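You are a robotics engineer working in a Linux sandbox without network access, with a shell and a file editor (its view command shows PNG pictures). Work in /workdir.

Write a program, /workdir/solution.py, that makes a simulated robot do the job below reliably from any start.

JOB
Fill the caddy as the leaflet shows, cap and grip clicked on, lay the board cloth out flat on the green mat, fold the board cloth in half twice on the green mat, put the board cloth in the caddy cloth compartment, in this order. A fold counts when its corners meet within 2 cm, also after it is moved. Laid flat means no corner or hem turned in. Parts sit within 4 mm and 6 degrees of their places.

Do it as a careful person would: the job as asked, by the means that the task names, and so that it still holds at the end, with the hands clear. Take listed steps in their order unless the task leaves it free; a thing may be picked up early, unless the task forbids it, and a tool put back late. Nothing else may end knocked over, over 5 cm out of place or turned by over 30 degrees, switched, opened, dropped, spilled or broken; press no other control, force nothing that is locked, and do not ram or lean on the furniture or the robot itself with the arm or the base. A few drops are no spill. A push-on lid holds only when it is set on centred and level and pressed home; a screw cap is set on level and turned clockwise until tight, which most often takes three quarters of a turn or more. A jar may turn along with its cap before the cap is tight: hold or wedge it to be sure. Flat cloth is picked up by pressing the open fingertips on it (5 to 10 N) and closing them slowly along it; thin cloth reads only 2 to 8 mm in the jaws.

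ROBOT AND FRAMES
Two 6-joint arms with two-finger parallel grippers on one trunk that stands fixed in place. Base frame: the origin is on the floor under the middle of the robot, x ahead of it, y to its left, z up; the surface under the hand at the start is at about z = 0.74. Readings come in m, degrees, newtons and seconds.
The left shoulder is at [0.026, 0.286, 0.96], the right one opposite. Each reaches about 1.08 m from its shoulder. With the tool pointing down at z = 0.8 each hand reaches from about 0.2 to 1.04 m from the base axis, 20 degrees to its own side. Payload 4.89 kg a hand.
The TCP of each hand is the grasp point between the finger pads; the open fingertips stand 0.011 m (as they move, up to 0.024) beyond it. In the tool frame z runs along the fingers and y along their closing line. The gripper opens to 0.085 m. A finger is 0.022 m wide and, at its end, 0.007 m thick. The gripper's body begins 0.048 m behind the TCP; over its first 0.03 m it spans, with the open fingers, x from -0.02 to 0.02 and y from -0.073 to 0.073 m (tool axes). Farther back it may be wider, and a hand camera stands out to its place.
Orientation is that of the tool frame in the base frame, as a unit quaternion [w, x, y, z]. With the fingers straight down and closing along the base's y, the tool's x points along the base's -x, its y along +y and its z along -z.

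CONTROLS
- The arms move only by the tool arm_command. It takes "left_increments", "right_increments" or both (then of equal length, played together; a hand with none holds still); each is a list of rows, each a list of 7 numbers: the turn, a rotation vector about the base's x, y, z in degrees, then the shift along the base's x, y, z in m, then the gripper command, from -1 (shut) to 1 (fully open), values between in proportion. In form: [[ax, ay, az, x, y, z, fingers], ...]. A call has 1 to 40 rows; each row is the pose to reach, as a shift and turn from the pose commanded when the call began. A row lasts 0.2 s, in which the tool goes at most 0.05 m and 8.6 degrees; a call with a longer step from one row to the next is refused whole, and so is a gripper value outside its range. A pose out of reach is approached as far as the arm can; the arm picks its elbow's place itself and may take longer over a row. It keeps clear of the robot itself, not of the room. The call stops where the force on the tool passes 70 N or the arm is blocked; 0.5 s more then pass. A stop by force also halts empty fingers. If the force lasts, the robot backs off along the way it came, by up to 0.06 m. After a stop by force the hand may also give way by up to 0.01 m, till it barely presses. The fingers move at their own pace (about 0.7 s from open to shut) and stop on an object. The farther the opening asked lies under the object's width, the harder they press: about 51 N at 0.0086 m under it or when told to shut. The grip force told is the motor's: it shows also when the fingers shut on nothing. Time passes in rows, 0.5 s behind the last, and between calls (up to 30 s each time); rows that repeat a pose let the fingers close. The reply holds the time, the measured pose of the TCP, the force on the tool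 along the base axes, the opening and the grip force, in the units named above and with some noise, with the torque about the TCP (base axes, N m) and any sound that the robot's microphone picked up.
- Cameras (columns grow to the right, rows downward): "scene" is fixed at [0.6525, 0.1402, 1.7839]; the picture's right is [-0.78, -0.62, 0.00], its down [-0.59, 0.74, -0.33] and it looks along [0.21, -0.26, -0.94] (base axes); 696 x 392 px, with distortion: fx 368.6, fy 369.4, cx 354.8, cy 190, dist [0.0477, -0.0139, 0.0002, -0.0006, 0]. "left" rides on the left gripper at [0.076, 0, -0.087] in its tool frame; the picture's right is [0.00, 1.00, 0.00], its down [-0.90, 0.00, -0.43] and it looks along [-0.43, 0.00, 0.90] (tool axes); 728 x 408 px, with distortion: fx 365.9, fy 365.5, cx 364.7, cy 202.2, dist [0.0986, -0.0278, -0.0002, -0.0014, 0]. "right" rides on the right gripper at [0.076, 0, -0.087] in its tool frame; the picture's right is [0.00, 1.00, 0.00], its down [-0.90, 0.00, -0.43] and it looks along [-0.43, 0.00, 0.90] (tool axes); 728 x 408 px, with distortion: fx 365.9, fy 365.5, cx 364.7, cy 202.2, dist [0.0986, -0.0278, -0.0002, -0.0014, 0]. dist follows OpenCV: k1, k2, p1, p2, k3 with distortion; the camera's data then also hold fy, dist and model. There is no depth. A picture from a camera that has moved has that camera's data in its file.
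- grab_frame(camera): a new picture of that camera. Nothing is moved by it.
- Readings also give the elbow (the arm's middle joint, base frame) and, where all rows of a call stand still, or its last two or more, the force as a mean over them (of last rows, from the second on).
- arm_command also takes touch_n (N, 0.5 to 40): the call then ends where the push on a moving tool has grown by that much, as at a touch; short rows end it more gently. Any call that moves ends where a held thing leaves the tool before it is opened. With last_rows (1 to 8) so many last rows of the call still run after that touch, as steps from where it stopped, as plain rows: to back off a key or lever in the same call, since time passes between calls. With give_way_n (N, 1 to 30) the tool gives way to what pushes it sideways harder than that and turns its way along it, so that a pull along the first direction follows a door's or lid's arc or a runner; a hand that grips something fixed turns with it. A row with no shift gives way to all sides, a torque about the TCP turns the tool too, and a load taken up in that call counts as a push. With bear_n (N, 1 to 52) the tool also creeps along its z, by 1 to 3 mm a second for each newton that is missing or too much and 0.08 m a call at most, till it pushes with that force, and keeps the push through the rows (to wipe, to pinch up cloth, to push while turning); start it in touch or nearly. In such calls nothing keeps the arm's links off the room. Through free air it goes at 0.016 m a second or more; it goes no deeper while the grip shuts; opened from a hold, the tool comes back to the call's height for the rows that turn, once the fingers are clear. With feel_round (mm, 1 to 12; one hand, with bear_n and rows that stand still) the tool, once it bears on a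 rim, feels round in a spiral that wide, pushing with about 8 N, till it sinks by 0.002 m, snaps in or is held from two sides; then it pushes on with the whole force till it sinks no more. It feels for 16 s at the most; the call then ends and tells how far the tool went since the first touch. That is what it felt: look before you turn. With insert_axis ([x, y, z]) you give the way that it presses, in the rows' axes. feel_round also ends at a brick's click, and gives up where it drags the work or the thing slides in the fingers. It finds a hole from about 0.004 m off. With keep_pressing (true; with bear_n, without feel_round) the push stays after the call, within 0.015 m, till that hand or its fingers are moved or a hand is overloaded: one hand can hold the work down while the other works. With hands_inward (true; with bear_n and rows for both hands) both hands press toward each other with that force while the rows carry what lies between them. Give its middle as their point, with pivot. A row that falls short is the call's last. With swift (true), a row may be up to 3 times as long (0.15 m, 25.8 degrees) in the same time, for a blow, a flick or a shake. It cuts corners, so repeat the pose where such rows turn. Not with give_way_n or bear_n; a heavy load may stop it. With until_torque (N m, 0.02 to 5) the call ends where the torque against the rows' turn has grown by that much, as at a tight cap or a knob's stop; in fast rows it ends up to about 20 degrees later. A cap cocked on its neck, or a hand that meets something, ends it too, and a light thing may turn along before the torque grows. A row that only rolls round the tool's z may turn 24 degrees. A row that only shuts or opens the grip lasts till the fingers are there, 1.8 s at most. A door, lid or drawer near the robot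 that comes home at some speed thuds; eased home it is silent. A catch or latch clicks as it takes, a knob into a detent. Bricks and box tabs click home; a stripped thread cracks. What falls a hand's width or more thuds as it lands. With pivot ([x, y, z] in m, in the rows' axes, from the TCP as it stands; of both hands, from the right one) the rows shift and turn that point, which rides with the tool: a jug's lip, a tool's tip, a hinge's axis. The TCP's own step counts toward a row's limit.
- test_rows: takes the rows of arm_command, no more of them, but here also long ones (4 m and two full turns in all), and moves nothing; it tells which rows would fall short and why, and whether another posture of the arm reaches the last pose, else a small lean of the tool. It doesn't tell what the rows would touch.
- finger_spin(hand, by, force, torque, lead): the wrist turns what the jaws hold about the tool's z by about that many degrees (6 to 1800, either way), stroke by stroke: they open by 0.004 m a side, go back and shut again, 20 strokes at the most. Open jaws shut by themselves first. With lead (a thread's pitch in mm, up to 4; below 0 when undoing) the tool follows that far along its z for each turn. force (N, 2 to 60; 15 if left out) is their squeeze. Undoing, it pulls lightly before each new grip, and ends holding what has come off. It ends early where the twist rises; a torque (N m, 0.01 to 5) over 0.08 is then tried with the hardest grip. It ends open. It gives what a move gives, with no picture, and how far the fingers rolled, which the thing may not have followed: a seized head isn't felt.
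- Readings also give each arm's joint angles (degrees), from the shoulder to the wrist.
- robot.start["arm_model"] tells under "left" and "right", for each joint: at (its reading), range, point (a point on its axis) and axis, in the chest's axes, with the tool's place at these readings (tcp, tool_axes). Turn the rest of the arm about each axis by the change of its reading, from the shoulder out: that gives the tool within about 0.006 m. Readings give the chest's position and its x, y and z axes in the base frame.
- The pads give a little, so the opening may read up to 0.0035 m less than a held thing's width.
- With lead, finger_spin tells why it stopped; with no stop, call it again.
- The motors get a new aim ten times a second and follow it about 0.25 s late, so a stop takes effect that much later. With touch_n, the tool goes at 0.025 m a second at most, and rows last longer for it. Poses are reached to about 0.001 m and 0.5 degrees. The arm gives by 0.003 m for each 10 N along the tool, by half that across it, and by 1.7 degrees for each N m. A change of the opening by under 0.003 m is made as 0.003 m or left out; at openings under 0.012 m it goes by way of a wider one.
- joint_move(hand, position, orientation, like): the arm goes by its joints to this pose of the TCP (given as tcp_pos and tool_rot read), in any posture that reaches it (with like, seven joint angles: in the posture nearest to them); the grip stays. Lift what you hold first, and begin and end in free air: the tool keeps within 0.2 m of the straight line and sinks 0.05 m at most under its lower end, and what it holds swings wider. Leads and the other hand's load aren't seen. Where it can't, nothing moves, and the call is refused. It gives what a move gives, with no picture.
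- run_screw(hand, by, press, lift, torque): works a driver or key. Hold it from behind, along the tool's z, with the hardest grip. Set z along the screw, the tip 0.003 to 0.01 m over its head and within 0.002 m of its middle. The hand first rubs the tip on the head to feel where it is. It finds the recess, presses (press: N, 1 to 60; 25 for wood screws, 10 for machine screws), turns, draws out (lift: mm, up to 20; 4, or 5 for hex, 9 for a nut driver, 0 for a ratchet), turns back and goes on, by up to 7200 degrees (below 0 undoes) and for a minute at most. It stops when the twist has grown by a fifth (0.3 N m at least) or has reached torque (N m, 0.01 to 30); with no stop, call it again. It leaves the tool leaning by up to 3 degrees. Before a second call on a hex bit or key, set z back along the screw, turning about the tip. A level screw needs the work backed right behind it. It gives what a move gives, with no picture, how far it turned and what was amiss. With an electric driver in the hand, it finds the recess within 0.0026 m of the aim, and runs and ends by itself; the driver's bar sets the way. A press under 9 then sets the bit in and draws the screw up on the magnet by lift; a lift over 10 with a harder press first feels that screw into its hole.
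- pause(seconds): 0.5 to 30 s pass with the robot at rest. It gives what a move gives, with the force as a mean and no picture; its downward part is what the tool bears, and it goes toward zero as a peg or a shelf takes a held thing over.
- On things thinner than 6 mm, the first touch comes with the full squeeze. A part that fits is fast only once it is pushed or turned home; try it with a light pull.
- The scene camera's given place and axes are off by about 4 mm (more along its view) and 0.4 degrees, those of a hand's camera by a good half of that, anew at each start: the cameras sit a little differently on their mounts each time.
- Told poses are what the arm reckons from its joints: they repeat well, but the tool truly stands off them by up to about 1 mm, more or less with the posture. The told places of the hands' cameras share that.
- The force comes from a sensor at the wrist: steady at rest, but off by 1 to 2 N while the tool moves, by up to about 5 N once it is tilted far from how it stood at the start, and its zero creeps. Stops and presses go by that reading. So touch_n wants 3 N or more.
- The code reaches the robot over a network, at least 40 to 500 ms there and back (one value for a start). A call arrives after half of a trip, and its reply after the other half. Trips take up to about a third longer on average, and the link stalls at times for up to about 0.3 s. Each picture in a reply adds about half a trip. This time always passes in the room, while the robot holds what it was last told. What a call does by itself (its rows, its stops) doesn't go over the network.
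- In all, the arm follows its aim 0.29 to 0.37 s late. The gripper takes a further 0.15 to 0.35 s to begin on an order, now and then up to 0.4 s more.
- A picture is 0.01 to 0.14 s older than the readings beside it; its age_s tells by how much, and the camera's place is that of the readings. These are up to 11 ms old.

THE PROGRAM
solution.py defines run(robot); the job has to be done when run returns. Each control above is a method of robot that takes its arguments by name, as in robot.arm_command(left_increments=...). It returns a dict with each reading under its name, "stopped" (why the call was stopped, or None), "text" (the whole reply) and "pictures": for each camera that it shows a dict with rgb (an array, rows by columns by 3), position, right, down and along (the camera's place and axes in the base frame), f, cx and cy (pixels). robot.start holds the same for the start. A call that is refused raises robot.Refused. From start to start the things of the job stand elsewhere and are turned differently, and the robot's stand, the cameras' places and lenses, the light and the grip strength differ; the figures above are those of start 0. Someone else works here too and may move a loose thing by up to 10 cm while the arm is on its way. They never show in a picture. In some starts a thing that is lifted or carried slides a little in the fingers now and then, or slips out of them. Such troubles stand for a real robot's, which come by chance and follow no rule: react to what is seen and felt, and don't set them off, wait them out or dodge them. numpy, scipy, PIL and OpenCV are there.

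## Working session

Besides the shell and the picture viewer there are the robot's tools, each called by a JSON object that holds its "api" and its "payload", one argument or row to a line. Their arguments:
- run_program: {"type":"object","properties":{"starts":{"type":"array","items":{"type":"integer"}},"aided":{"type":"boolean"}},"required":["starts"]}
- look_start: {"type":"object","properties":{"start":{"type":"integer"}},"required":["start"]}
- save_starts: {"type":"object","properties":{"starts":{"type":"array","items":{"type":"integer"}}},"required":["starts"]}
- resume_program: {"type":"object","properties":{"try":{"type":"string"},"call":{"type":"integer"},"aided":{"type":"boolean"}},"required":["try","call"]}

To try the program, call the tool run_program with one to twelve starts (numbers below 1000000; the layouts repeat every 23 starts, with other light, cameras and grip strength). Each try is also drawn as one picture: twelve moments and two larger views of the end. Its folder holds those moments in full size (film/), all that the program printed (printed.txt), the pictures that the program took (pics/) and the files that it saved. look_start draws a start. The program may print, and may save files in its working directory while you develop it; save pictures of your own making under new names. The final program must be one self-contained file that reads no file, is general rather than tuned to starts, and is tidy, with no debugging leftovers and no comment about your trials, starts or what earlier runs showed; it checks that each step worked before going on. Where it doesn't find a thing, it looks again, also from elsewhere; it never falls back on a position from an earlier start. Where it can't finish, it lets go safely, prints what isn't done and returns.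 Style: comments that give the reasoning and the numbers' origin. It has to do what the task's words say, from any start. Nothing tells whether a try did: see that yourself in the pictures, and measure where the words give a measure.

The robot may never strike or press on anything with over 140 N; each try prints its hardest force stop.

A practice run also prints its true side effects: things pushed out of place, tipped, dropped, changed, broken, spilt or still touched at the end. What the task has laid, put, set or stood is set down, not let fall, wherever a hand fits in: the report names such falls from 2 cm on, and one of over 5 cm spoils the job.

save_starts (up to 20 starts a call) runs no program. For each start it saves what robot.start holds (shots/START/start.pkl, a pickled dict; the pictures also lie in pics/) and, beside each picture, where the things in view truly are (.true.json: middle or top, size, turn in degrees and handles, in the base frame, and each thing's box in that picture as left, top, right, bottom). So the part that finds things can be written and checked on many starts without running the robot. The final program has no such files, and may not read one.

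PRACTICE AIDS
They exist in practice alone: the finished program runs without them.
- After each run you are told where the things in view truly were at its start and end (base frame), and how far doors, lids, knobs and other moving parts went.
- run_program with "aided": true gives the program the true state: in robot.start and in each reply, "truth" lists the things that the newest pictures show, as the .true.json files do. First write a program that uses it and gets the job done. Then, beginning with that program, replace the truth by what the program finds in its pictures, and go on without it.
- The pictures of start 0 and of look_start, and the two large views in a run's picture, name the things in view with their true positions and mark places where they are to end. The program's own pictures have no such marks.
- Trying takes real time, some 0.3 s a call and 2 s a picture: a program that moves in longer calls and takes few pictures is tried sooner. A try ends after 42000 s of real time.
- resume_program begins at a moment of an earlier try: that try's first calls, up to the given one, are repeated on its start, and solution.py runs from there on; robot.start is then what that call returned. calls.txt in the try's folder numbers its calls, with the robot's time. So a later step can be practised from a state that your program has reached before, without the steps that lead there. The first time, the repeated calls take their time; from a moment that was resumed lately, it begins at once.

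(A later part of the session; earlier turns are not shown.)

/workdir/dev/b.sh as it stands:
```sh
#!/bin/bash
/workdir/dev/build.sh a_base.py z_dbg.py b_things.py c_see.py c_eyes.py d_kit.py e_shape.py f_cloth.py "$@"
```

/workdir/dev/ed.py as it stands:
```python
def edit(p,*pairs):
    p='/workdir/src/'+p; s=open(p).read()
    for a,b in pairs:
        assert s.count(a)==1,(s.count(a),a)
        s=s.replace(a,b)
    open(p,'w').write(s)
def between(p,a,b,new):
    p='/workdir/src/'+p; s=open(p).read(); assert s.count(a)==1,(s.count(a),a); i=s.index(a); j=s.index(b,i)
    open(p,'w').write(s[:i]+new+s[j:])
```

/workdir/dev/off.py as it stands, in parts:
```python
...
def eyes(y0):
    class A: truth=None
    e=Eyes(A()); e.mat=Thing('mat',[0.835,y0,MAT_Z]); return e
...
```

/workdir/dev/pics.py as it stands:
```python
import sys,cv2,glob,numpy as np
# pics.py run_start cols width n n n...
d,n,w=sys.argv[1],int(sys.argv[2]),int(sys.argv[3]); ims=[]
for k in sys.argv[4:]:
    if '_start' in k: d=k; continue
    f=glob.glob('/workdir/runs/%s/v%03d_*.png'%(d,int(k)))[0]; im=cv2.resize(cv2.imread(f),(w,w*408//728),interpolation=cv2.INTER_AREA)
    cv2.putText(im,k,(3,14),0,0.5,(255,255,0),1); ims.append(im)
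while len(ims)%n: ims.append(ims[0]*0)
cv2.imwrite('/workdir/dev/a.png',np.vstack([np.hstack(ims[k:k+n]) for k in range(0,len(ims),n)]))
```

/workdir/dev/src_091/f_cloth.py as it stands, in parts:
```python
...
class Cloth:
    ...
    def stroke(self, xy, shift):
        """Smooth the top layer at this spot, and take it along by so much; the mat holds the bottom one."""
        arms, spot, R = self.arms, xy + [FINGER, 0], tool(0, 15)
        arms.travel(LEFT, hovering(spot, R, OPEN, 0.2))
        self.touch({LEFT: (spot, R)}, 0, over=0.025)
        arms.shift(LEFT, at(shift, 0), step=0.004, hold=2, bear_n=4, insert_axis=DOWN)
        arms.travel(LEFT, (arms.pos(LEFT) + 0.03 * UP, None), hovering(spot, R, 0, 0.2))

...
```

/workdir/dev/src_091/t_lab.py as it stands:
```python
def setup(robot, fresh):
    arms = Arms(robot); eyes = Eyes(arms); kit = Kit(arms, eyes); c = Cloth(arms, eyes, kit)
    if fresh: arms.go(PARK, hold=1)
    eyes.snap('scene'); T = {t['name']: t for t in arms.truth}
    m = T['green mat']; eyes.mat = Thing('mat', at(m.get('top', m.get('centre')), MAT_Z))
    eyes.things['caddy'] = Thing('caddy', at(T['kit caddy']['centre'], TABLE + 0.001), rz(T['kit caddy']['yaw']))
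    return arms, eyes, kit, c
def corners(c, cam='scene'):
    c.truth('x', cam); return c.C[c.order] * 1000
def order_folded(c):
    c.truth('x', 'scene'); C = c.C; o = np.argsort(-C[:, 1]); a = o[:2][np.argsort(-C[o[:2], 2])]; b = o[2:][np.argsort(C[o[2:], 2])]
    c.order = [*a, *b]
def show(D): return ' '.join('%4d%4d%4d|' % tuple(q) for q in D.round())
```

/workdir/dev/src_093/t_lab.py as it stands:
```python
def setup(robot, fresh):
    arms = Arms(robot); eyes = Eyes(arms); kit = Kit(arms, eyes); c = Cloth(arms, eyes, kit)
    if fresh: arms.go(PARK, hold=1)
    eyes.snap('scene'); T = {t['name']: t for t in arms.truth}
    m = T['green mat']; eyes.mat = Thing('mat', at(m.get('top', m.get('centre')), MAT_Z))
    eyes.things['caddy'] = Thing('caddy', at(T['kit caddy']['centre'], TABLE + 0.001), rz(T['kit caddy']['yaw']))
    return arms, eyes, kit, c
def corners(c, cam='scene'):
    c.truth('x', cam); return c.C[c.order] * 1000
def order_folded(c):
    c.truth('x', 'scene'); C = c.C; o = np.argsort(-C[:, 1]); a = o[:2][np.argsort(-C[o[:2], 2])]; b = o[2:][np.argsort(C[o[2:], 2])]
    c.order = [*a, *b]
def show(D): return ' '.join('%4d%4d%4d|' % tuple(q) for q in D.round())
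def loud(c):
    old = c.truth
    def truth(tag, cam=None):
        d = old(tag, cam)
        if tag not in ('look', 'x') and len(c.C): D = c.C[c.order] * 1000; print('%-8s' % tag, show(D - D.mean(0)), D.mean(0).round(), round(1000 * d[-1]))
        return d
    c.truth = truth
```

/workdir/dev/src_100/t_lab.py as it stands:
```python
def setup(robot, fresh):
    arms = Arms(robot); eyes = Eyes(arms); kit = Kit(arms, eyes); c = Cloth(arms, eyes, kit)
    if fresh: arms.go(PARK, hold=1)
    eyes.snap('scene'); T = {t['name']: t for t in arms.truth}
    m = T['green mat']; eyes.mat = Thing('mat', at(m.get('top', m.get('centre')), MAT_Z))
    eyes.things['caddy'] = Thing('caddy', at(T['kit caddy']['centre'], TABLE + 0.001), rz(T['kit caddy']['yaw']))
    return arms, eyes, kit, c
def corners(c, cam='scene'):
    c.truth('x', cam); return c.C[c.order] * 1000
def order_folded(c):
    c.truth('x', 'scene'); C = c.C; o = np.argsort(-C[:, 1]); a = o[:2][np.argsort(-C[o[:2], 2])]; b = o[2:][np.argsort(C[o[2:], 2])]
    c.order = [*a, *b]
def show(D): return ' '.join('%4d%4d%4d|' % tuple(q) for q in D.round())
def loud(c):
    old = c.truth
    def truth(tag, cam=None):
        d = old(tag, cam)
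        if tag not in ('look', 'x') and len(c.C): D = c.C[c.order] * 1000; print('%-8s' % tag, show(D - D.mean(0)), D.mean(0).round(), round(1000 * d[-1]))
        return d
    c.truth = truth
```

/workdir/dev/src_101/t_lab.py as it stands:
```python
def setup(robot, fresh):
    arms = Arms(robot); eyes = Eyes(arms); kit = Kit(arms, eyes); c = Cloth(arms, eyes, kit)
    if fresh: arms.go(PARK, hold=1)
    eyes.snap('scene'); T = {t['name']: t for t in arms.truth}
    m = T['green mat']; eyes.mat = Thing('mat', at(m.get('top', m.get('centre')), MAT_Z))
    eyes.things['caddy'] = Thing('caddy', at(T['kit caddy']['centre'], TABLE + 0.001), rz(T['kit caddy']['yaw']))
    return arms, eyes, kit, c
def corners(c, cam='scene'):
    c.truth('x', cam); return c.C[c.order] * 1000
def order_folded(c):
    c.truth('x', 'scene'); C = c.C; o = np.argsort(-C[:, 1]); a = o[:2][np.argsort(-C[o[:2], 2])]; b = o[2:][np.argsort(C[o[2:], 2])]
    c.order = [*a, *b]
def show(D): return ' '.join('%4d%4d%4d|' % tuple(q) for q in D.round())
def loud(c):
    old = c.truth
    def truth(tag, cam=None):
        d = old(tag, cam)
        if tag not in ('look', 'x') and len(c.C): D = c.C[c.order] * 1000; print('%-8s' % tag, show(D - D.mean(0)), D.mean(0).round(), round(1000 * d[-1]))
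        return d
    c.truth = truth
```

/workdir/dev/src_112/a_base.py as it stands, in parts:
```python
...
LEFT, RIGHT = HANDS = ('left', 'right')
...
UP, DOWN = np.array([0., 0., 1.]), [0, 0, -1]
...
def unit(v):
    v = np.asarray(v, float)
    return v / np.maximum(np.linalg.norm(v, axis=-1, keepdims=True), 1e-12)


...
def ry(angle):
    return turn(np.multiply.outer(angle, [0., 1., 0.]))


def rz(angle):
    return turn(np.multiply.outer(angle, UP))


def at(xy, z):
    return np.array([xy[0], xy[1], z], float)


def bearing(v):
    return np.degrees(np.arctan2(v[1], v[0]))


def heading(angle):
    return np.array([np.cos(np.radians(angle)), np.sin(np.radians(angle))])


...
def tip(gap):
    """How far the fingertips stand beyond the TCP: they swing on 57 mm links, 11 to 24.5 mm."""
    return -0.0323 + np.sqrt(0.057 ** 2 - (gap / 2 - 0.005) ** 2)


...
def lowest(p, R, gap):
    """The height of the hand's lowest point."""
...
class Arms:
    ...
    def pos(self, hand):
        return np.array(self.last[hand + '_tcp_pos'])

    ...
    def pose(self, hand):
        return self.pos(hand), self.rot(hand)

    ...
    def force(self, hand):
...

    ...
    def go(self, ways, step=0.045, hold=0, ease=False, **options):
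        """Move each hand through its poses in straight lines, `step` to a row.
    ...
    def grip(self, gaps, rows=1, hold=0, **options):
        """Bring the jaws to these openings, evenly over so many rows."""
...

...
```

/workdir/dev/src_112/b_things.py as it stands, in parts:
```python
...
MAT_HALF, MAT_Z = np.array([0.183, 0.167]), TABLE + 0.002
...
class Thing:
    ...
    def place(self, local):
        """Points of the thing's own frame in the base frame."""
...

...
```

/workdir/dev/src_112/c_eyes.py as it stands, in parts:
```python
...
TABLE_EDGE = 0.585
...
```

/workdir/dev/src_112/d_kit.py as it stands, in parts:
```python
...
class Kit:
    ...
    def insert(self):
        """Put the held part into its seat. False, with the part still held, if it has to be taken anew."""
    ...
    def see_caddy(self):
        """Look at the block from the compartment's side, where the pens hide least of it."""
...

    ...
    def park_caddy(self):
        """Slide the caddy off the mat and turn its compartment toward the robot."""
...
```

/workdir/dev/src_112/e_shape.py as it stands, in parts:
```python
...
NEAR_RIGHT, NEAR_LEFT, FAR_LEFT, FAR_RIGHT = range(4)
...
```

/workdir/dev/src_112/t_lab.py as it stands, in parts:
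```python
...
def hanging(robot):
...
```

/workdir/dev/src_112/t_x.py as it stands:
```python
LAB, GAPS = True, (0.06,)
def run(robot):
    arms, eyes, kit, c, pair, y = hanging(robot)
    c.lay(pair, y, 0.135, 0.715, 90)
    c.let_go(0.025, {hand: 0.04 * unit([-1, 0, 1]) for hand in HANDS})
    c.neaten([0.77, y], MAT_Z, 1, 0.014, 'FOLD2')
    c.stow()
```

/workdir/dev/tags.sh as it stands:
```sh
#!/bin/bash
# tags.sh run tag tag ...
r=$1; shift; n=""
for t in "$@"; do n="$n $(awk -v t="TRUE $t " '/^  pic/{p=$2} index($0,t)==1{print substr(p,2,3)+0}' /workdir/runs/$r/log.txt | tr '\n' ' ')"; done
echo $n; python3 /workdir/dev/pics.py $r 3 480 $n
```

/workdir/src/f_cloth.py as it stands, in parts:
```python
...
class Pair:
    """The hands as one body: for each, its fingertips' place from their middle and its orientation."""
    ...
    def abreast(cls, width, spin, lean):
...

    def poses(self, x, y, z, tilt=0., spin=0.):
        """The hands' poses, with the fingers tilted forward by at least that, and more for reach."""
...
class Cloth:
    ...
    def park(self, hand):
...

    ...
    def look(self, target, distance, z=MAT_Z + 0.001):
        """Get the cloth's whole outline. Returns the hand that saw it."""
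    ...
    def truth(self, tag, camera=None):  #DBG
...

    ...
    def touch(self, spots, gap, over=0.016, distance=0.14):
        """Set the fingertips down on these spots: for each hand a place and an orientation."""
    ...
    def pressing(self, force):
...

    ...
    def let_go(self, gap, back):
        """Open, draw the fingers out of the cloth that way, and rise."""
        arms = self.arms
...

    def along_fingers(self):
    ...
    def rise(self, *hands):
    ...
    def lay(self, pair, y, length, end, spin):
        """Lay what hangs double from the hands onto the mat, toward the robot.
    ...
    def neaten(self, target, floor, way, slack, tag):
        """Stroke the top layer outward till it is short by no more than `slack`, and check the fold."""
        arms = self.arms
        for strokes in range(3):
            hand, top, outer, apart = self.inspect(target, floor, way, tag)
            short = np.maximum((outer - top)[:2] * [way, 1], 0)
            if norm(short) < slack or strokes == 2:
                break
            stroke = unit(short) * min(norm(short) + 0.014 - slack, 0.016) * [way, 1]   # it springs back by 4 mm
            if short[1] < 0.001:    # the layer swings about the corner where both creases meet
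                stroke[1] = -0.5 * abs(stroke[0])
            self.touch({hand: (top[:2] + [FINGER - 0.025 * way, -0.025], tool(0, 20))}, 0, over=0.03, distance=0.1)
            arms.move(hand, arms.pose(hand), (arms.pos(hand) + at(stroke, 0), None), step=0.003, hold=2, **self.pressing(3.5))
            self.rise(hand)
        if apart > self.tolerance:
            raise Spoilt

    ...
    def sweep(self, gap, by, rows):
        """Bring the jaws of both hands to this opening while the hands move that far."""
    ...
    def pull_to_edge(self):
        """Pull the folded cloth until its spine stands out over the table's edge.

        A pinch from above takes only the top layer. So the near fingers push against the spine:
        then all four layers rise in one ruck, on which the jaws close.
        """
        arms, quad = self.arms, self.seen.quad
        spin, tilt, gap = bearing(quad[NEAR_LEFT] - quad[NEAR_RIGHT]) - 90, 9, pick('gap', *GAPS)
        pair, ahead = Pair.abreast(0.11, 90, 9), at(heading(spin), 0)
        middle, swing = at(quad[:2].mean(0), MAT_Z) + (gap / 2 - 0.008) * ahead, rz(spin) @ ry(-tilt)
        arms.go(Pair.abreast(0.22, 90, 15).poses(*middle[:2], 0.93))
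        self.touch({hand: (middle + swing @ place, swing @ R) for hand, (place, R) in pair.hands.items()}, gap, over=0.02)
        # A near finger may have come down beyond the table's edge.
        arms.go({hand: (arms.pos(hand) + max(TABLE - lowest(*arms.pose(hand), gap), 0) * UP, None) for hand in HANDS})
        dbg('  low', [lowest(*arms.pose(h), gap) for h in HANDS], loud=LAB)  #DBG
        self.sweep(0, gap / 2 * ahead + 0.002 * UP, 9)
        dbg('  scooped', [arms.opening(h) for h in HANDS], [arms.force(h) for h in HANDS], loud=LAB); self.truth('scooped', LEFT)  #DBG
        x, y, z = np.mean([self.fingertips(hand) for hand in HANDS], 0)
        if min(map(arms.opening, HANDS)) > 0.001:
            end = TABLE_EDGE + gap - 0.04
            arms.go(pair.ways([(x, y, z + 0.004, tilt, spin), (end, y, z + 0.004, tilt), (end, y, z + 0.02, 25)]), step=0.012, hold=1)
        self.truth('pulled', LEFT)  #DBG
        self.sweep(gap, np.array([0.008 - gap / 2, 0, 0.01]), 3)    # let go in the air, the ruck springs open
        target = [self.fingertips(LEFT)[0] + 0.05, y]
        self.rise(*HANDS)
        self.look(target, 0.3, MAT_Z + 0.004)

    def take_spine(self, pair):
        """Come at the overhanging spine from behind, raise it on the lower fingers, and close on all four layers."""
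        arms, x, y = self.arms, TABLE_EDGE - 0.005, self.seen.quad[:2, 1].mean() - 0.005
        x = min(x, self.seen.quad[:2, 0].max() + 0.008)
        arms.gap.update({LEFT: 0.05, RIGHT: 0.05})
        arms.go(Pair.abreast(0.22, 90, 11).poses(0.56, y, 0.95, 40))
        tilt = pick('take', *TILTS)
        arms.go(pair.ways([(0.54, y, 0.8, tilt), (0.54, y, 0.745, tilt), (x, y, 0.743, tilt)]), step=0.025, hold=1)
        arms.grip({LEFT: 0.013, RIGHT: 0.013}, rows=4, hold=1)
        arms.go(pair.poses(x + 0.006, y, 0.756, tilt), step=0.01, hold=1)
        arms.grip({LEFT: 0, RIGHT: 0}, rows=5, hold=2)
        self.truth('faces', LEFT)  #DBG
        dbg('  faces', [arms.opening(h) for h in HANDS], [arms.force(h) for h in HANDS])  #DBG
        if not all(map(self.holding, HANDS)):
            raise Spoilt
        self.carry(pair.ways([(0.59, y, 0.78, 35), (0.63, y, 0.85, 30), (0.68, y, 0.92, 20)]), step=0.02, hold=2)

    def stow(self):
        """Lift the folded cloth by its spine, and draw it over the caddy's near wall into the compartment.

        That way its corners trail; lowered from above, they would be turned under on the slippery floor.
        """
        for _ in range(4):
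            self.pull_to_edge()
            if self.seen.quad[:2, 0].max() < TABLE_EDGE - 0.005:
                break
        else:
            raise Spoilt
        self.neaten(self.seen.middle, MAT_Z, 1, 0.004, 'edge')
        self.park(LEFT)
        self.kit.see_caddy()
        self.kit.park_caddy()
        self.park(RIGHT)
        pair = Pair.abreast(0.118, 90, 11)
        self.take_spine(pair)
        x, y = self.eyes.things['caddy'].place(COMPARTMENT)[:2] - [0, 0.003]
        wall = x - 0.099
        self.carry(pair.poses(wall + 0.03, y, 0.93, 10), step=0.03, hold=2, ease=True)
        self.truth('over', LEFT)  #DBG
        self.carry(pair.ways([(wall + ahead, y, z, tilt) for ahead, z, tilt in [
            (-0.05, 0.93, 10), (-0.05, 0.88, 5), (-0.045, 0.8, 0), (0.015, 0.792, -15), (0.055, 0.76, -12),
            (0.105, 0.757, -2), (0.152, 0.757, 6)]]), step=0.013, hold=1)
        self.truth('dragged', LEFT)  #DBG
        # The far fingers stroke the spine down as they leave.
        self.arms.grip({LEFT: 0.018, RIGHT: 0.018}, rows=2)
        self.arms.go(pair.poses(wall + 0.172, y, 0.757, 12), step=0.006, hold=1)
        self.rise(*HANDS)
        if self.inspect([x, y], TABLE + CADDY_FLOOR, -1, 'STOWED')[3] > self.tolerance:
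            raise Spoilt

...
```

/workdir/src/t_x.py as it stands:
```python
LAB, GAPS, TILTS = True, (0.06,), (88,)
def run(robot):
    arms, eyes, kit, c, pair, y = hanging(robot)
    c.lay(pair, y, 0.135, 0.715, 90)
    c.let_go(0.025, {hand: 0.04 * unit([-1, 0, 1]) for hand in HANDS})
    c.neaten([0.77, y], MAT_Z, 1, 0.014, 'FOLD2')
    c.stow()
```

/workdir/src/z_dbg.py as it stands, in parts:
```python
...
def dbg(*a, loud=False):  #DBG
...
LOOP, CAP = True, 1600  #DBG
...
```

View /workdir/dev/a.png

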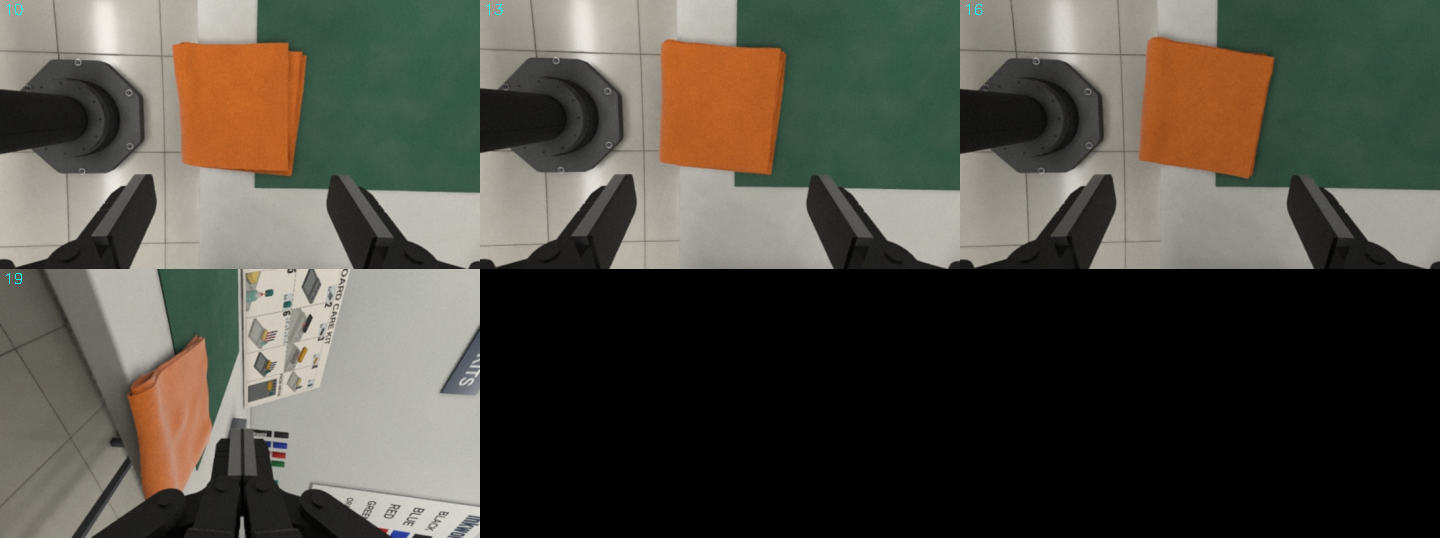

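```bash
cd /workdir && python - <<'E'
import cv2,numpy as np
ims=[cv2.resize(cv2.imread(f'runs/113_start158/v{n:03d}_left.png')[150:408,230:560],None,fx=2.4,fy=2.4,interpolation=cv2.INTER_CUBIC) for n in (7,8)]
cv2.imwrite('dev/a.png',np.hstack(ims))
E
```

```text
(no output)
```

View /workdir/dev/a.png

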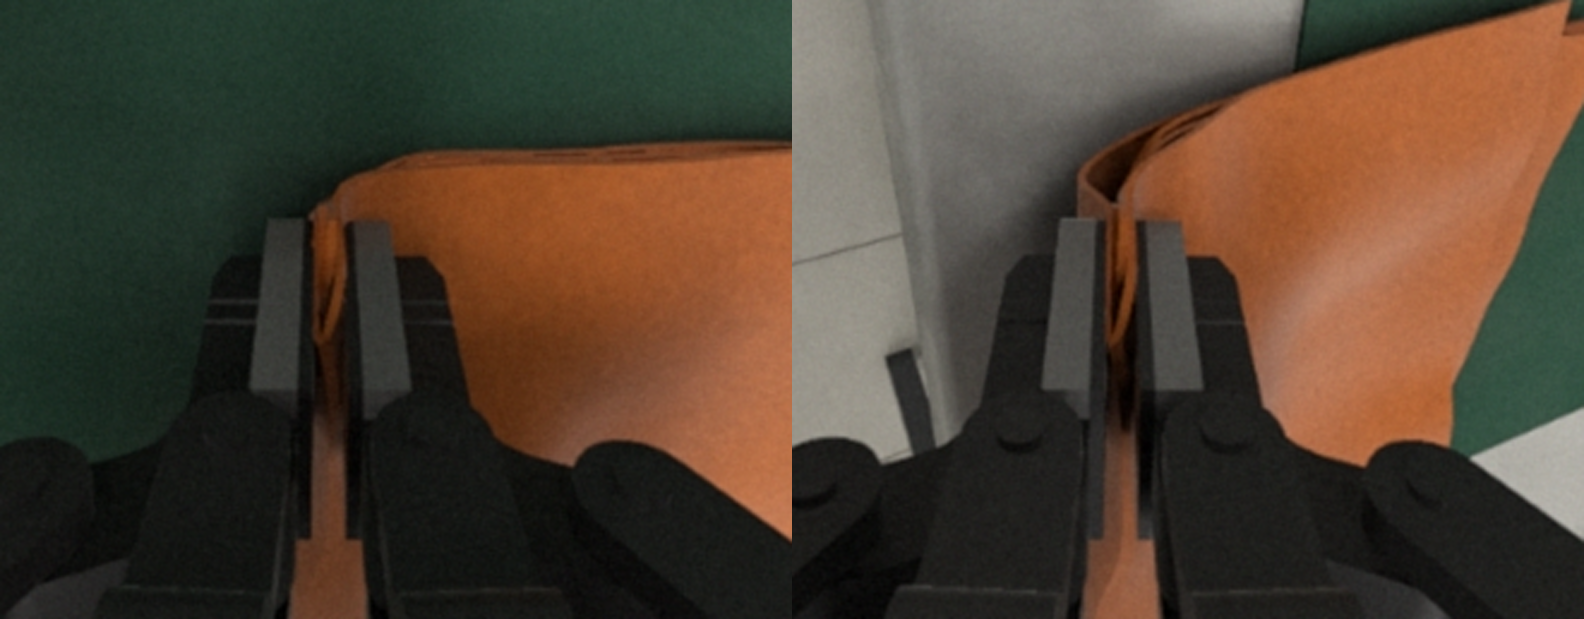

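```bash
cd /workdir && python - <<'E'
import sys; sys.path.insert(0,'dev')
from ed import *
edit('f_cloth.py',
("stroke[1] = -0.5 * abs(stroke[0])","stroke[1] = -0.25 * abs(stroke[0])"),
("self.sweep(0, gap / 2 * ahead + 0.002 * UP, 9)","self.sweep(0, gap / 2 * ahead + (0.0015 + tip(0) - tip(gap) - gap / 2 * heading(tilt)[1]) * UP, 9)"),
("end = TABLE_EDGE + gap - 0.04","end = TABLE_EDGE + 0.7 * gap - 0.029"),
("(end, y, z + 0.02, 25)]","(end, y, z + gap / 3, 25)]"),
("""        self.sweep(gap, np.array([0.008 - gap / 2, 0, 0.01]), 3)    # let go in the air, the ruck springs open
""","""        arms.grip({LEFT: 0.018, RIGHT: 0.018}, hold=1)
        self.sweep(gap, np.array([0.008 - gap / 2, 0, 0.01]), 3)    # let go in the air, the ruck springs open
"""),
)
between('f_cloth.py',"        arms, x, y = self.arms, TABLE_EDGE - 0.005,","        self.truth('faces', LEFT)",'''        arms, y = self.arms, self.seen.quad[:2, 1].mean() - 0.005
        spine = {hand: np.interp(y + place[1], *self.seen.quad[:2].T[::-1]) for hand, (place, _) in pair.hands.items()}
        depth = min(0.008, TABLE_EDGE - 0.005 - max(spine.values()))

        def ways(*stops):
            return {hand: [pair.poses(spine[hand] + depth + ahead, y, z, tilt)[hand] for ahead, z, tilt in stops] for hand in HANDS}

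        dbg('  spine', spine)  #DBG
        arms.gap.update({LEFT: 0.05, RIGHT: 0.05})
        arms.go(Pair.abreast(0.22, 90, 11).poses(0.56, y, 0.95, 40))
        arms.go(ways((-0.03, 0.8, 65), (-0.03, 0.745, 65), (0, 0.743, 65)), step=0.025, hold=1)
        arms.grip({LEFT: 0.013, RIGHT: 0.013}, rows=4, hold=1)
        arms.go(ways((0.006, 0.756, 63)), step=0.01, hold=1)
        arms.grip({LEFT: 0, RIGHT: 0}, rows=5, hold=2)
''')
edit('f_cloth.py',
("""        self.take_spine(pair)
""","""        self.take_spine(pair)
        self.truth('taken', 'scene')  #DBG
        if RELAY and again < 4 and self.arms.last['time'] < CAP - 100:  #DBG
            y = np.clip(self.eyes.things['caddy'].p[1] + 0.33, self.y - 0.07, self.y + 0.07)  #DBG
            self.lay(pair, y, 0.13, 0.715, 0)  #DBG
            self.let_go(0.025, self.along_fingers())  #DBG
            dbg('RELAID')  #DBG
            self.neaten([0.77, y], MAT_Z, 1, 0.014, 'FOLD2')  #DBG
            return self.stow(again + 1)  #DBG
"""),
("    def stow(self):","    def stow(self, again=0):"),
("""        self.park(LEFT)
        self.kit.see_caddy()
        self.kit.park_caddy()
        self.park(RIGHT)
""","""        if not again:
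            self.park(LEFT)
            self.kit.see_caddy()
            self.kit.park_caddy()
            self.park(RIGHT)
"""))
E
sed -i '/^TILTS/d' src/z_dbg.py; sed -i 's/^GAPS = .*/GAPS, RELAY = (0.03, 0.04, 0.05), True  #DBG/; s/^LOOP, CAP = .*/LOOP, CAP = True, 1850  #DBG/' src/z_dbg.py
sed -i 's/^LAB, GAPS.*/LAB, GAPS, CAP = True, (0.04,), 850/' src/t_x.py; dev/b.sh t_lab.py t_x.py
```

```text
2452 ../solution.py
```

{"api": "resume_program", "payload": {
  "try": "101_start158",
  "call": 290,
  "aided": true
}}

```text
start 158: the program crashed; ended at 867 s after 128 calls; force stops 0; side effects: none; picture: runs/114_start158/film.png
truly, at the start (base frame, m): kit caddy middle [0.876, -0.032, 0.76], turned -152.0 degrees; kit pen middle [0.945, -0.428, 0.812], turned -90.0 degrees; kit pen middle [0.945, -0.336, 0.812], turned -90.0 degrees; kit pen middle [0.945, -0.474, 0.812], turned -90.0 degrees; kit pen middle [0.945, -0.382, 0.812], turned -90.0 degrees; cleaner bottle middle [1.022, -0.536, 0.798], turned -98.0 degrees; eraser pad middle [0.681, -0.345, 0.751], turned 91.0 degrees; spray cap middle [0.875, -0.475, 0.755], turned 24.0 degrees; eraser grip middle [0.797, -0.384, 0.751], turned 154.0 degrees; board cloth middle [0.835, 0.378, 0.76], its own corners [[0.767, 0.287, 0.741], [0.861, 0.357, 0.741], [0.846, 0.514, 0.741], [0.879, 0.317, 0.75]], 21% lying open; green mat top [0.835, 0.108, 0.742], turned -90.0 degrees; caddy cloth compartment top [0.852, 0.015, 0.747], turned -152.0 degrees
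truly, at the end (base frame, m): kit caddy middle [0.754, -0.293, 0.758], turned -90.0 degrees; kit pen middle [0.887, -0.21, 0.812], turned 23.0 degrees; kit pen middle [0.888, -0.246, 0.812], turned 42.0 degrees; kit pen middle [0.888, -0.282, 0.812], turned -1.0 degrees; kit pen middle [0.889, -0.318, 0.812], turned -7.0 degrees; cleaner bottle middle [0.859, -0.366, 0.803], turned -7.0 degrees; eraser pad middle [0.836, -0.258, 0.782], turned 90.0 degrees; spray cap middle [0.859, -0.366, 0.851], turned 108.0 degrees; eraser grip middle [0.836, -0.258, 0.797], turned -90.0 degrees; board cloth middle [0.642, 0.048, 0.745], its own corners [[0.695, 0.134, 0.743], [0.719, 0.107, 0.743], [0.719, 0.11, 0.745], [0.721, 0.108, 0.75]], 28% lying open; green mat top [0.835, 0.108, 0.742], turned -90.0 degrees; caddy cloth compartment top [0.702, -0.294, 0.744], turned -90.0 degrees
84, 0.0032] [array([-2.1 , -0.38,  2.54]), array([-3.24,  0.45,  4.62])]
scooped    -9   1  -3|    4   2  -3|    7  -4   2|   -1   1   3| [850. 109. 746.] 17
pulled      3   2  -4|    4   3  -2|    3  -7   2|   -9   1   4| [712. 101. 746.] 15
edge        3   2  -4|    4   3  -2|    3  -7   2|  -11   3   4| [712. 101. 746.] 17
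edge 648 est 17 [-16   0   1] [149 151] true 17
edge       -2   4  -3|    0   5  -1|    4  -7   2|   -3  -1   2| [717.  99. 746.] 13
edge 676 est 9 [-5 -7  2] [149 152] true 13
edge       -2   0  -3|    0   0  -1|    5  -6   2|   -4   6   2| [717. 104. 746.] 14
edge 703 est 17 [-9  1  1] [151 152] true 14
faces      -1  -1  -3|    1   0  -1|    6  -6   2|   -5   6   2| [716. 104. 746.] 16
taken      -5  -4  -1|   -2  -2  -5|    0  -2  -3|    8   8   8| [681. 100. 783.] 19
hung       -5  -3  -2|   -2  -2  -4|    0  -3  -2|    8   8  10| [980. 110. 766.] 21
laid1       0  -2  -4|    2  -1  -2|    4  -3   3|   -6   7   2| [850. 113. 747.] 13
FOLD2      -1  -2  -4|    2  -2  -2|    4  -3   3|   -5   6   2| [850. 113. 747.] 13
FOLD2 765 est 14 [-7  2  3] [153 154] true 13
  low [np.float64(0.7416891311231432), np.float64(0.7405182744598956)]
  scooped [0.0049, 0.0064] [array([-4.67,  0.03,  6.6 ]), array([-2.08,  1.57,  1.93])]
scooped    -1  -4  -3|    7  -4  -1|    8  -6   3|  -13  14   1| [850. 114. 746.] 28
pulled      9  -6  -2|    9  -4  -1|    7  -6   4|  -24  17   0| [710. 113. 746.] 40
edge        9  -6  -2|    9  -4  -1|    7  -6   4|  -24  17   0| [710. 113. 746.] 40
edge 812 est 39 [-31   1   1] [159 164] true 40
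edge        4  -4  -3|    4  -2  -1|    7  -8   4|  -14  13   0| [715. 111. 746.] 30
edge 840 est 33 [  3 -21   4] [152 160] true 30
edge        6  -8  -2|    6  -5   0|    8  -7   5|  -18  19  -2| [714. 115. 745.] 37
edge 867 est 39 [-24   1   0] [155 168] true 37
Traceback (most recent call last):
  File "solution.py", line 2450, in run
    c.stow()
    ~~~~~~^^
  File "solution.py", line 2380, in stow
    return self.stow(again + 1)  #DBG
           ~~~~~~~~~^^^^^^^^^^^
  File "solution.py", line 2365, in stow
    self.neaten(self.seen.middle, MAT_Z, 1, 0.004, 'edge')
    ~~~~~~~~~~~^^^^^^^^^^^^^^^^^^^^^^^^^^^^^^^^^^^^^^^^^^^
  File "solution.py", line 2294, in neaten
    raise Spoilt
<run_path>.Spoilt
```

```bash
cd /workdir && dev/tags.sh 114_start158 FOLD2 scooped pulled edge
```

```text
4 23 7 26 8 27 10 13 16 29 32 35
```

View /workdir/dev/a.png

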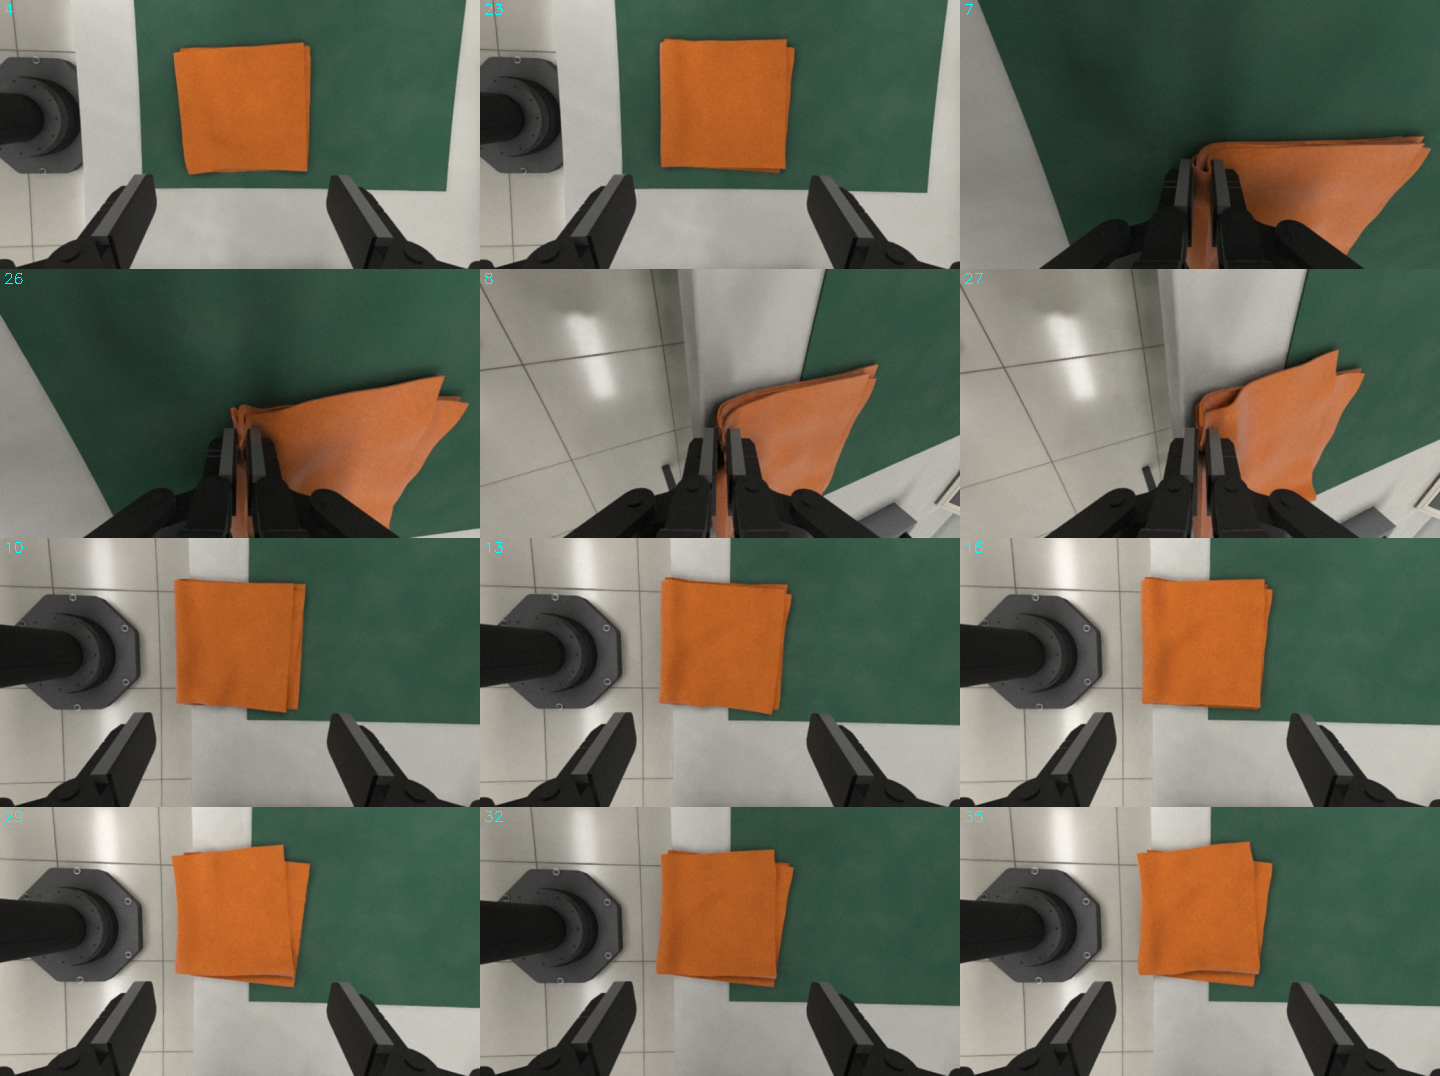

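```bash
cd /workdir && cat > src/t_y.py <<'E'
LAB = True
def drag(c, inside, to, force, tilt):
    arms, quad = c.arms, c.seen.quad
    spin = bearing(quad[NEAR_LEFT] - quad[NEAR_RIGHT]) - 90
    pair, ahead = Pair.abreast(0.11, 90, 9), at(heading(spin), 0)
    middle, swing = at(quad[:2].mean(0), MAT_Z) + (inside + 0.007) * ahead, rz(spin) @ ry(-tilt)
    arms.go(Pair.abreast(0.22, 90, 15).poses(*middle[:2], 0.93))
    c.touch({hand: (middle + swing @ place, swing @ R) for hand, (place, R) in pair.hands.items()}, 0, over=0.025)
    c.truth('touched', LEFT)
    d = to - quad[:2, 0].mean()
    for part in (0.25, 0.75):
        arms.go({hand: [(arms.pos(hand) + [share * part * d, 0, 0], None) for share in (0, 0, 0, 1)] for hand in HANDS}, step=0.008, hold=2, **c.pressing(force))
        c.truth('dragged', LEFT); print([arms.force(h) for h in HANDS], [round(lowest(*arms.pose(h), 0), 4) for h in HANDS])
    c.rise(*HANDS)
    c.look([to + 0.075, middle[1]], 0.3, MAT_Z + 0.004); c.truth('after'); print(c.seen.quad[:2, 0])
def run(robot):
    arms, eyes, kit, c, pair, y = hanging(robot)
    c.lay(pair, y, 0.135, 0.715, 90)
    c.let_go(0.025, {hand: 0.04 * unit([-1, 0, 1]) for hand in HANDS})
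    c.look([0.77, y], 0.3, MAT_Z + 0.004); c.truth('FOLD2')
    drag(c, 0.008, 0.595, 10, 20)
    drag(c, 0.035, 0.565, 10, 20)
E
dev/b.sh t_lab.py t_y.py
```

```text
2467 ../solution.py
```

{"api": "resume_program", "payload": {
  "try": "101_start158",
  "call": 290,
  "aided": true
}}

```text
start 158: the program ran to its end; ended at 640 s after 36 calls; force stops 0; side effects: none; picture: runs/115_start158/film.png
truly, at the start (base frame, m): kit caddy middle [0.876, -0.032, 0.76], turned -152.0 degrees; kit pen middle [0.945, -0.428, 0.812], turned -90.0 degrees; kit pen middle [0.945, -0.336, 0.812], turned -90.0 degrees; kit pen middle [0.945, -0.474, 0.812], turned -90.0 degrees; kit pen middle [0.945, -0.382, 0.812], turned -90.0 degrees; cleaner bottle middle [1.022, -0.536, 0.798], turned -98.0 degrees; eraser pad middle [0.681, -0.345, 0.751], turned 91.0 degrees; spray cap middle [0.875, -0.475, 0.755], turned 24.0 degrees; eraser grip middle [0.797, -0.384, 0.751], turned 154.0 degrees; board cloth middle [0.835, 0.378, 0.76], its own corners [[0.767, 0.287, 0.741], [0.861, 0.357, 0.741], [0.846, 0.514, 0.741], [0.879, 0.317, 0.75]], 21% lying open; green mat top [0.835, 0.108, 0.742], turned -90.0 degrees; caddy cloth compartment top [0.852, 0.015, 0.747], turned -152.0 degrees
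truly, at the end (base frame, m): kit caddy middle [0.754, -0.293, 0.758], turned -90.0 degrees; kit pen middle [0.887, -0.21, 0.812], turned 23.0 degrees; kit pen middle [0.888, -0.246, 0.812], turned 42.0 degrees; kit pen middle [0.888, -0.282, 0.812], turned -1.0 degrees; kit pen middle [0.889, -0.318, 0.812], turned -7.0 degrees; cleaner bottle middle [0.859, -0.366, 0.803], turned -7.0 degrees; eraser pad middle [0.836, -0.258, 0.782], turned 90.0 degrees; spray cap middle [0.859, -0.366, 0.851], turned 108.0 degrees; eraser grip middle [0.836, -0.258, 0.797], turned -90.0 degrees; board cloth middle [0.642, 0.035, 0.744], its own corners [[0.702, 0.108, 0.749], [0.709, 0.109, 0.743], [0.716, 0.108, 0.745], [0.715, 0.099, 0.748]], 25% lying open; green mat top [0.835, 0.108, 0.742], turned -90.0 degrees; caddy cloth compartment top [0.702, -0.294, 0.744], turned -90.0 degrees
turned    -12  -3   0|   -4   3  -4|   -2  -3  -4|   18   4   8| [982. 106. 774.] 31
laid       -4  -2  -3|    3   1  -1|    5  -1   1|   -3   3   3| [845. 112. 746.] 10
FOLD2      -5  -2  -3|    3   1  -1|    4  -1   1|   -3   3   2| [846. 112. 746.] 10
touched    -4  -2  -3|    4   1  -1|    4  -1   1|   -4   3   3| [846. 112. 746.] 10
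dragged    -3   0  -3|    5   0  -1|    4  -4   2|   -7   2   3| [832. 108. 746.] 13
[array([ 6.33,  0.12, 10.14]), array([ 7.71,  0.42, 11.19])] [np.float64(0.7414), np.float64(0.7414)]
dragged    -2   2  -3|    6   0  -2|    4  -5   2|   -8   2   3| [754. 105. 746.] 14
[array([ 2.29,  0.24, 10.96]), array([ 2.48,  0.33, 10.93])] [np.float64(0.7398), np.float64(0.7396)]
after      -2   2  -3|    6   0  -1|    4  -4   2|   -8   2   3| [752. 104. 746.] 14
[0.61   0.6049]
touched    -2   2  -3|    6   0  -2|    4  -4   2|   -8   2   3| [752. 104. 746.] 15
dragged    -1   3  -3|    6   2  -2|    5  -6   2|   -9   2   4| [744. 105. 746.] 16
[array([2.4 , 0.48, 9.61]), array([ 3.2 , -0.07,  9.18])] [np.float64(0.7416), np.float64(0.7404)]
dragged    -2   3  -3|    6   2  -1|    4  -7   2|   -8   1   3| [712. 106. 746.] 15
[array([ 2.52,  0.6 , 11.67]), array([ 2.76,  0.9 , 11.41])] [np.float64(0.7414), np.float64(0.7397)]
after      -2   3  -3|    6   2  -1|    4  -7   2|   -8   2   3| [710. 106. 746.] 16
[0.574  0.5658]
```

```bash
cd /workdir && dev/tags.sh 115_start158 touched dragged after
```

```text
5 9 6 7 10 11 8 12
```

View /workdir/dev/a.png

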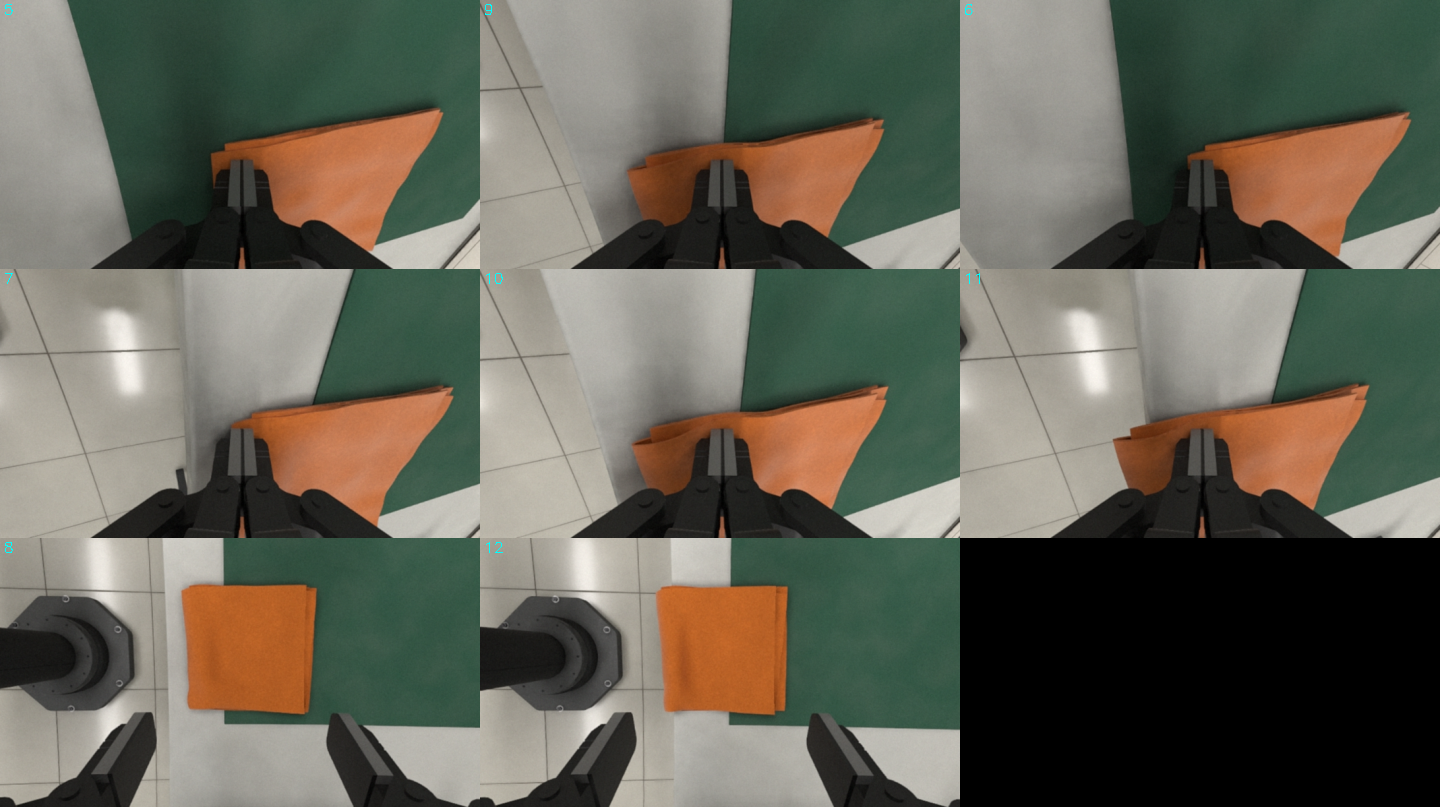

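```bash
cd /workdir && cat > src/t_y.py <<'E'
LAB = True
def drag(c, inside, d, force, tilt):
    arms, quad = c.arms, c.seen.quad
    print('DRAG', inside, d, force, tilt)
    spin = bearing(quad[NEAR_LEFT] - quad[NEAR_RIGHT]) - 90
    pair, ahead = Pair.abreast(0.11, 90, 9), at(heading(spin), 0)
    middle, swing = at(quad[:2].mean(0), MAT_Z) + (inside + 0.007) * ahead, rz(spin) @ ry(-tilt)
    arms.go(Pair.abreast(0.22, 90, 15).poses(*middle[:2], 0.93))
    c.touch({hand: (middle + swing @ place, swing @ R) for hand, (place, R) in pair.hands.items()}, 0, over=0.025)
    arms.go({hand: [(arms.pos(hand) + [-share * d, 0, 0], None) for share in (0, 0, 0, 1)] for hand in HANDS}, step=0.008, hold=2, **c.pressing(force))
    print([arms.force(h) for h in HANDS], [float(round(lowest(*arms.pose(h), 0), 4)) for h in HANDS])
    c.rise(*HANDS)
    c.look(c.seen.middle, 0.3, MAT_Z + 0.004); c.truth('after'); print(1000 * (c.seen.quad[:2, 0] - quad[:2, 0]))
def run(robot):
    arms, eyes, kit, c, pair, y = hanging(robot)
    c.lay(pair, y, 0.135, 0.78, 90)
    c.let_go(0.025, {hand: 0.04 * unit([-1, 0, 1]) for hand in HANDS})
    c.look([0.83, y], 0.3, MAT_Z + 0.004); c.truth('FOLD2')
    drag(c, 0.035, 0.025, 10, 40)
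    drag(c, 0.035, 0.025, 5, 40)
    drag(c, 0.035, 0.025, 18, 40)
    drag(c, 0.015, 0.025, 10, 40)
    drag(c, 0.035, 0.025, 10, 20)
E
dev/b.sh t_lab.py t_y.py
```

```text
2468 ../solution.py
```

{"api": "resume_program", "payload": {
  "try": "101_start158",
  "call": 290,
  "aided": true
}}

```text
start 158: the program ran to its end; ended at 707 s after 55 calls; force stops 0; side effects: none; picture: runs/116_start158/film.png
truly, at the start (base frame, m): kit caddy middle [0.876, -0.032, 0.76], turned -152.0 degrees; kit pen middle [0.945, -0.428, 0.812], turned -90.0 degrees; kit pen middle [0.945, -0.336, 0.812], turned -90.0 degrees; kit pen middle [0.945, -0.474, 0.812], turned -90.0 degrees; kit pen middle [0.945, -0.382, 0.812], turned -90.0 degrees; cleaner bottle middle [1.022, -0.536, 0.798], turned -98.0 degrees; eraser pad middle [0.681, -0.345, 0.751], turned 91.0 degrees; spray cap middle [0.875, -0.475, 0.755], turned 24.0 degrees; eraser grip middle [0.797, -0.384, 0.751], turned 154.0 degrees; board cloth middle [0.835, 0.378, 0.76], its own corners [[0.767, 0.287, 0.741], [0.861, 0.357, 0.741], [0.846, 0.514, 0.741], [0.879, 0.317, 0.75]], 21% lying open; green mat top [0.835, 0.108, 0.742], turned -90.0 degrees; caddy cloth compartment top [0.852, 0.015, 0.747], turned -152.0 degrees
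truly, at the end (base frame, m): kit caddy middle [0.754, -0.293, 0.758], turned -90.0 degrees; kit pen middle [0.888, -0.246, 0.812], turned 42.0 degrees; kit pen middle [0.888, -0.282, 0.812], turned -1.0 degrees; kit pen middle [0.889, -0.318, 0.812], turned -7.0 degrees; cleaner bottle middle [0.859, -0.366, 0.803], turned -7.0 degrees; eraser pad middle [0.836, -0.258, 0.782], turned 90.0 degrees; spray cap middle [0.859, -0.366, 0.851], turned 108.0 degrees; eraser grip middle [0.836, -0.258, 0.797], turned -90.0 degrees; board cloth middle [0.788, 0.035, 0.746], its own corners [[0.783, 0.118, 0.748], [0.905, 0.099, 0.744], [0.87, 0.12, 0.743], [0.838, 0.084, 0.746]], 34% lying open; green mat top [0.835, 0.108, 0.742], turned -90.0 degrees; caddy cloth compartment top [0.702, -0.294, 0.744], turned -90.0 degrees; leaflet middle [1.178, -0.089, 0.873], turned -85.0 degrees
turned    -12  -3   0|   -4   3  -4|   -2  -3  -4|   18   4   8| [982. 106. 774.] 31
laid       -4  -4  -3|    2   2  -1|    4   0   1|   -2   2   3| [910. 112. 746.] 10
FOLD2      -3  -4  -3|    2   2  -1|    4   0   1|   -3   2   3| [910. 112. 746.] 9
DRAG 0.035 0.025 10 40
[array([ 4.85,  1.04, 11.62]), array([ 6.53, -0.56, 10.55])] [0.7433, 0.7411]
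after       9  -4  -3|    4   5  -1|    1  -5   1|  -14   3   3| [897. 112. 746.] 25
[-5.1521 -8.6706]
DRAG 0.035 0.025 5 40
[array([2.27, 0.2 , 5.44]), array([3.74, 0.11, 6.14])] [0.7437, 0.7414]
after      20  -3  -3|    7   8  -3|    1 -10   2|  -29   6   3| [886. 111. 746.] 50
[-10.7433  -9.9897]
DRAG 0.035 0.025 18 40
[array([ 7.46,  0.72, 18.51]), array([10.03, -0.18, 18.86])] [0.7427, 0.7412]
after      34  -5  -2|   15   9  -3|   -8 -11   2|  -40   6   4| [872. 113. 746.] 75
[-13.1745 -12.8053]
DRAG 0.015 0.025 10 40
[array([4.15, 0.32, 8.79]), array([ 8.08,  2.28, 11.14])] [0.7415, 0.741]
after      42  -3  -2|   22   8  -2|   -8 -19   2|  -56  14   2| [864. 102. 746.] 99
[-13.9427 -16.1988]
DRAG 0.035 0.025 10 20
[array([ 4.93,  0.28, 10.02]), array([ 5.58,  0.52, 10.42])] [0.7428, 0.7417]
after      56  -6  -1|   21  15  -2|  -11 -21   1|  -66  13   3| [849. 105. 745.] 124
[ -6.1968 -14.582 ]
```

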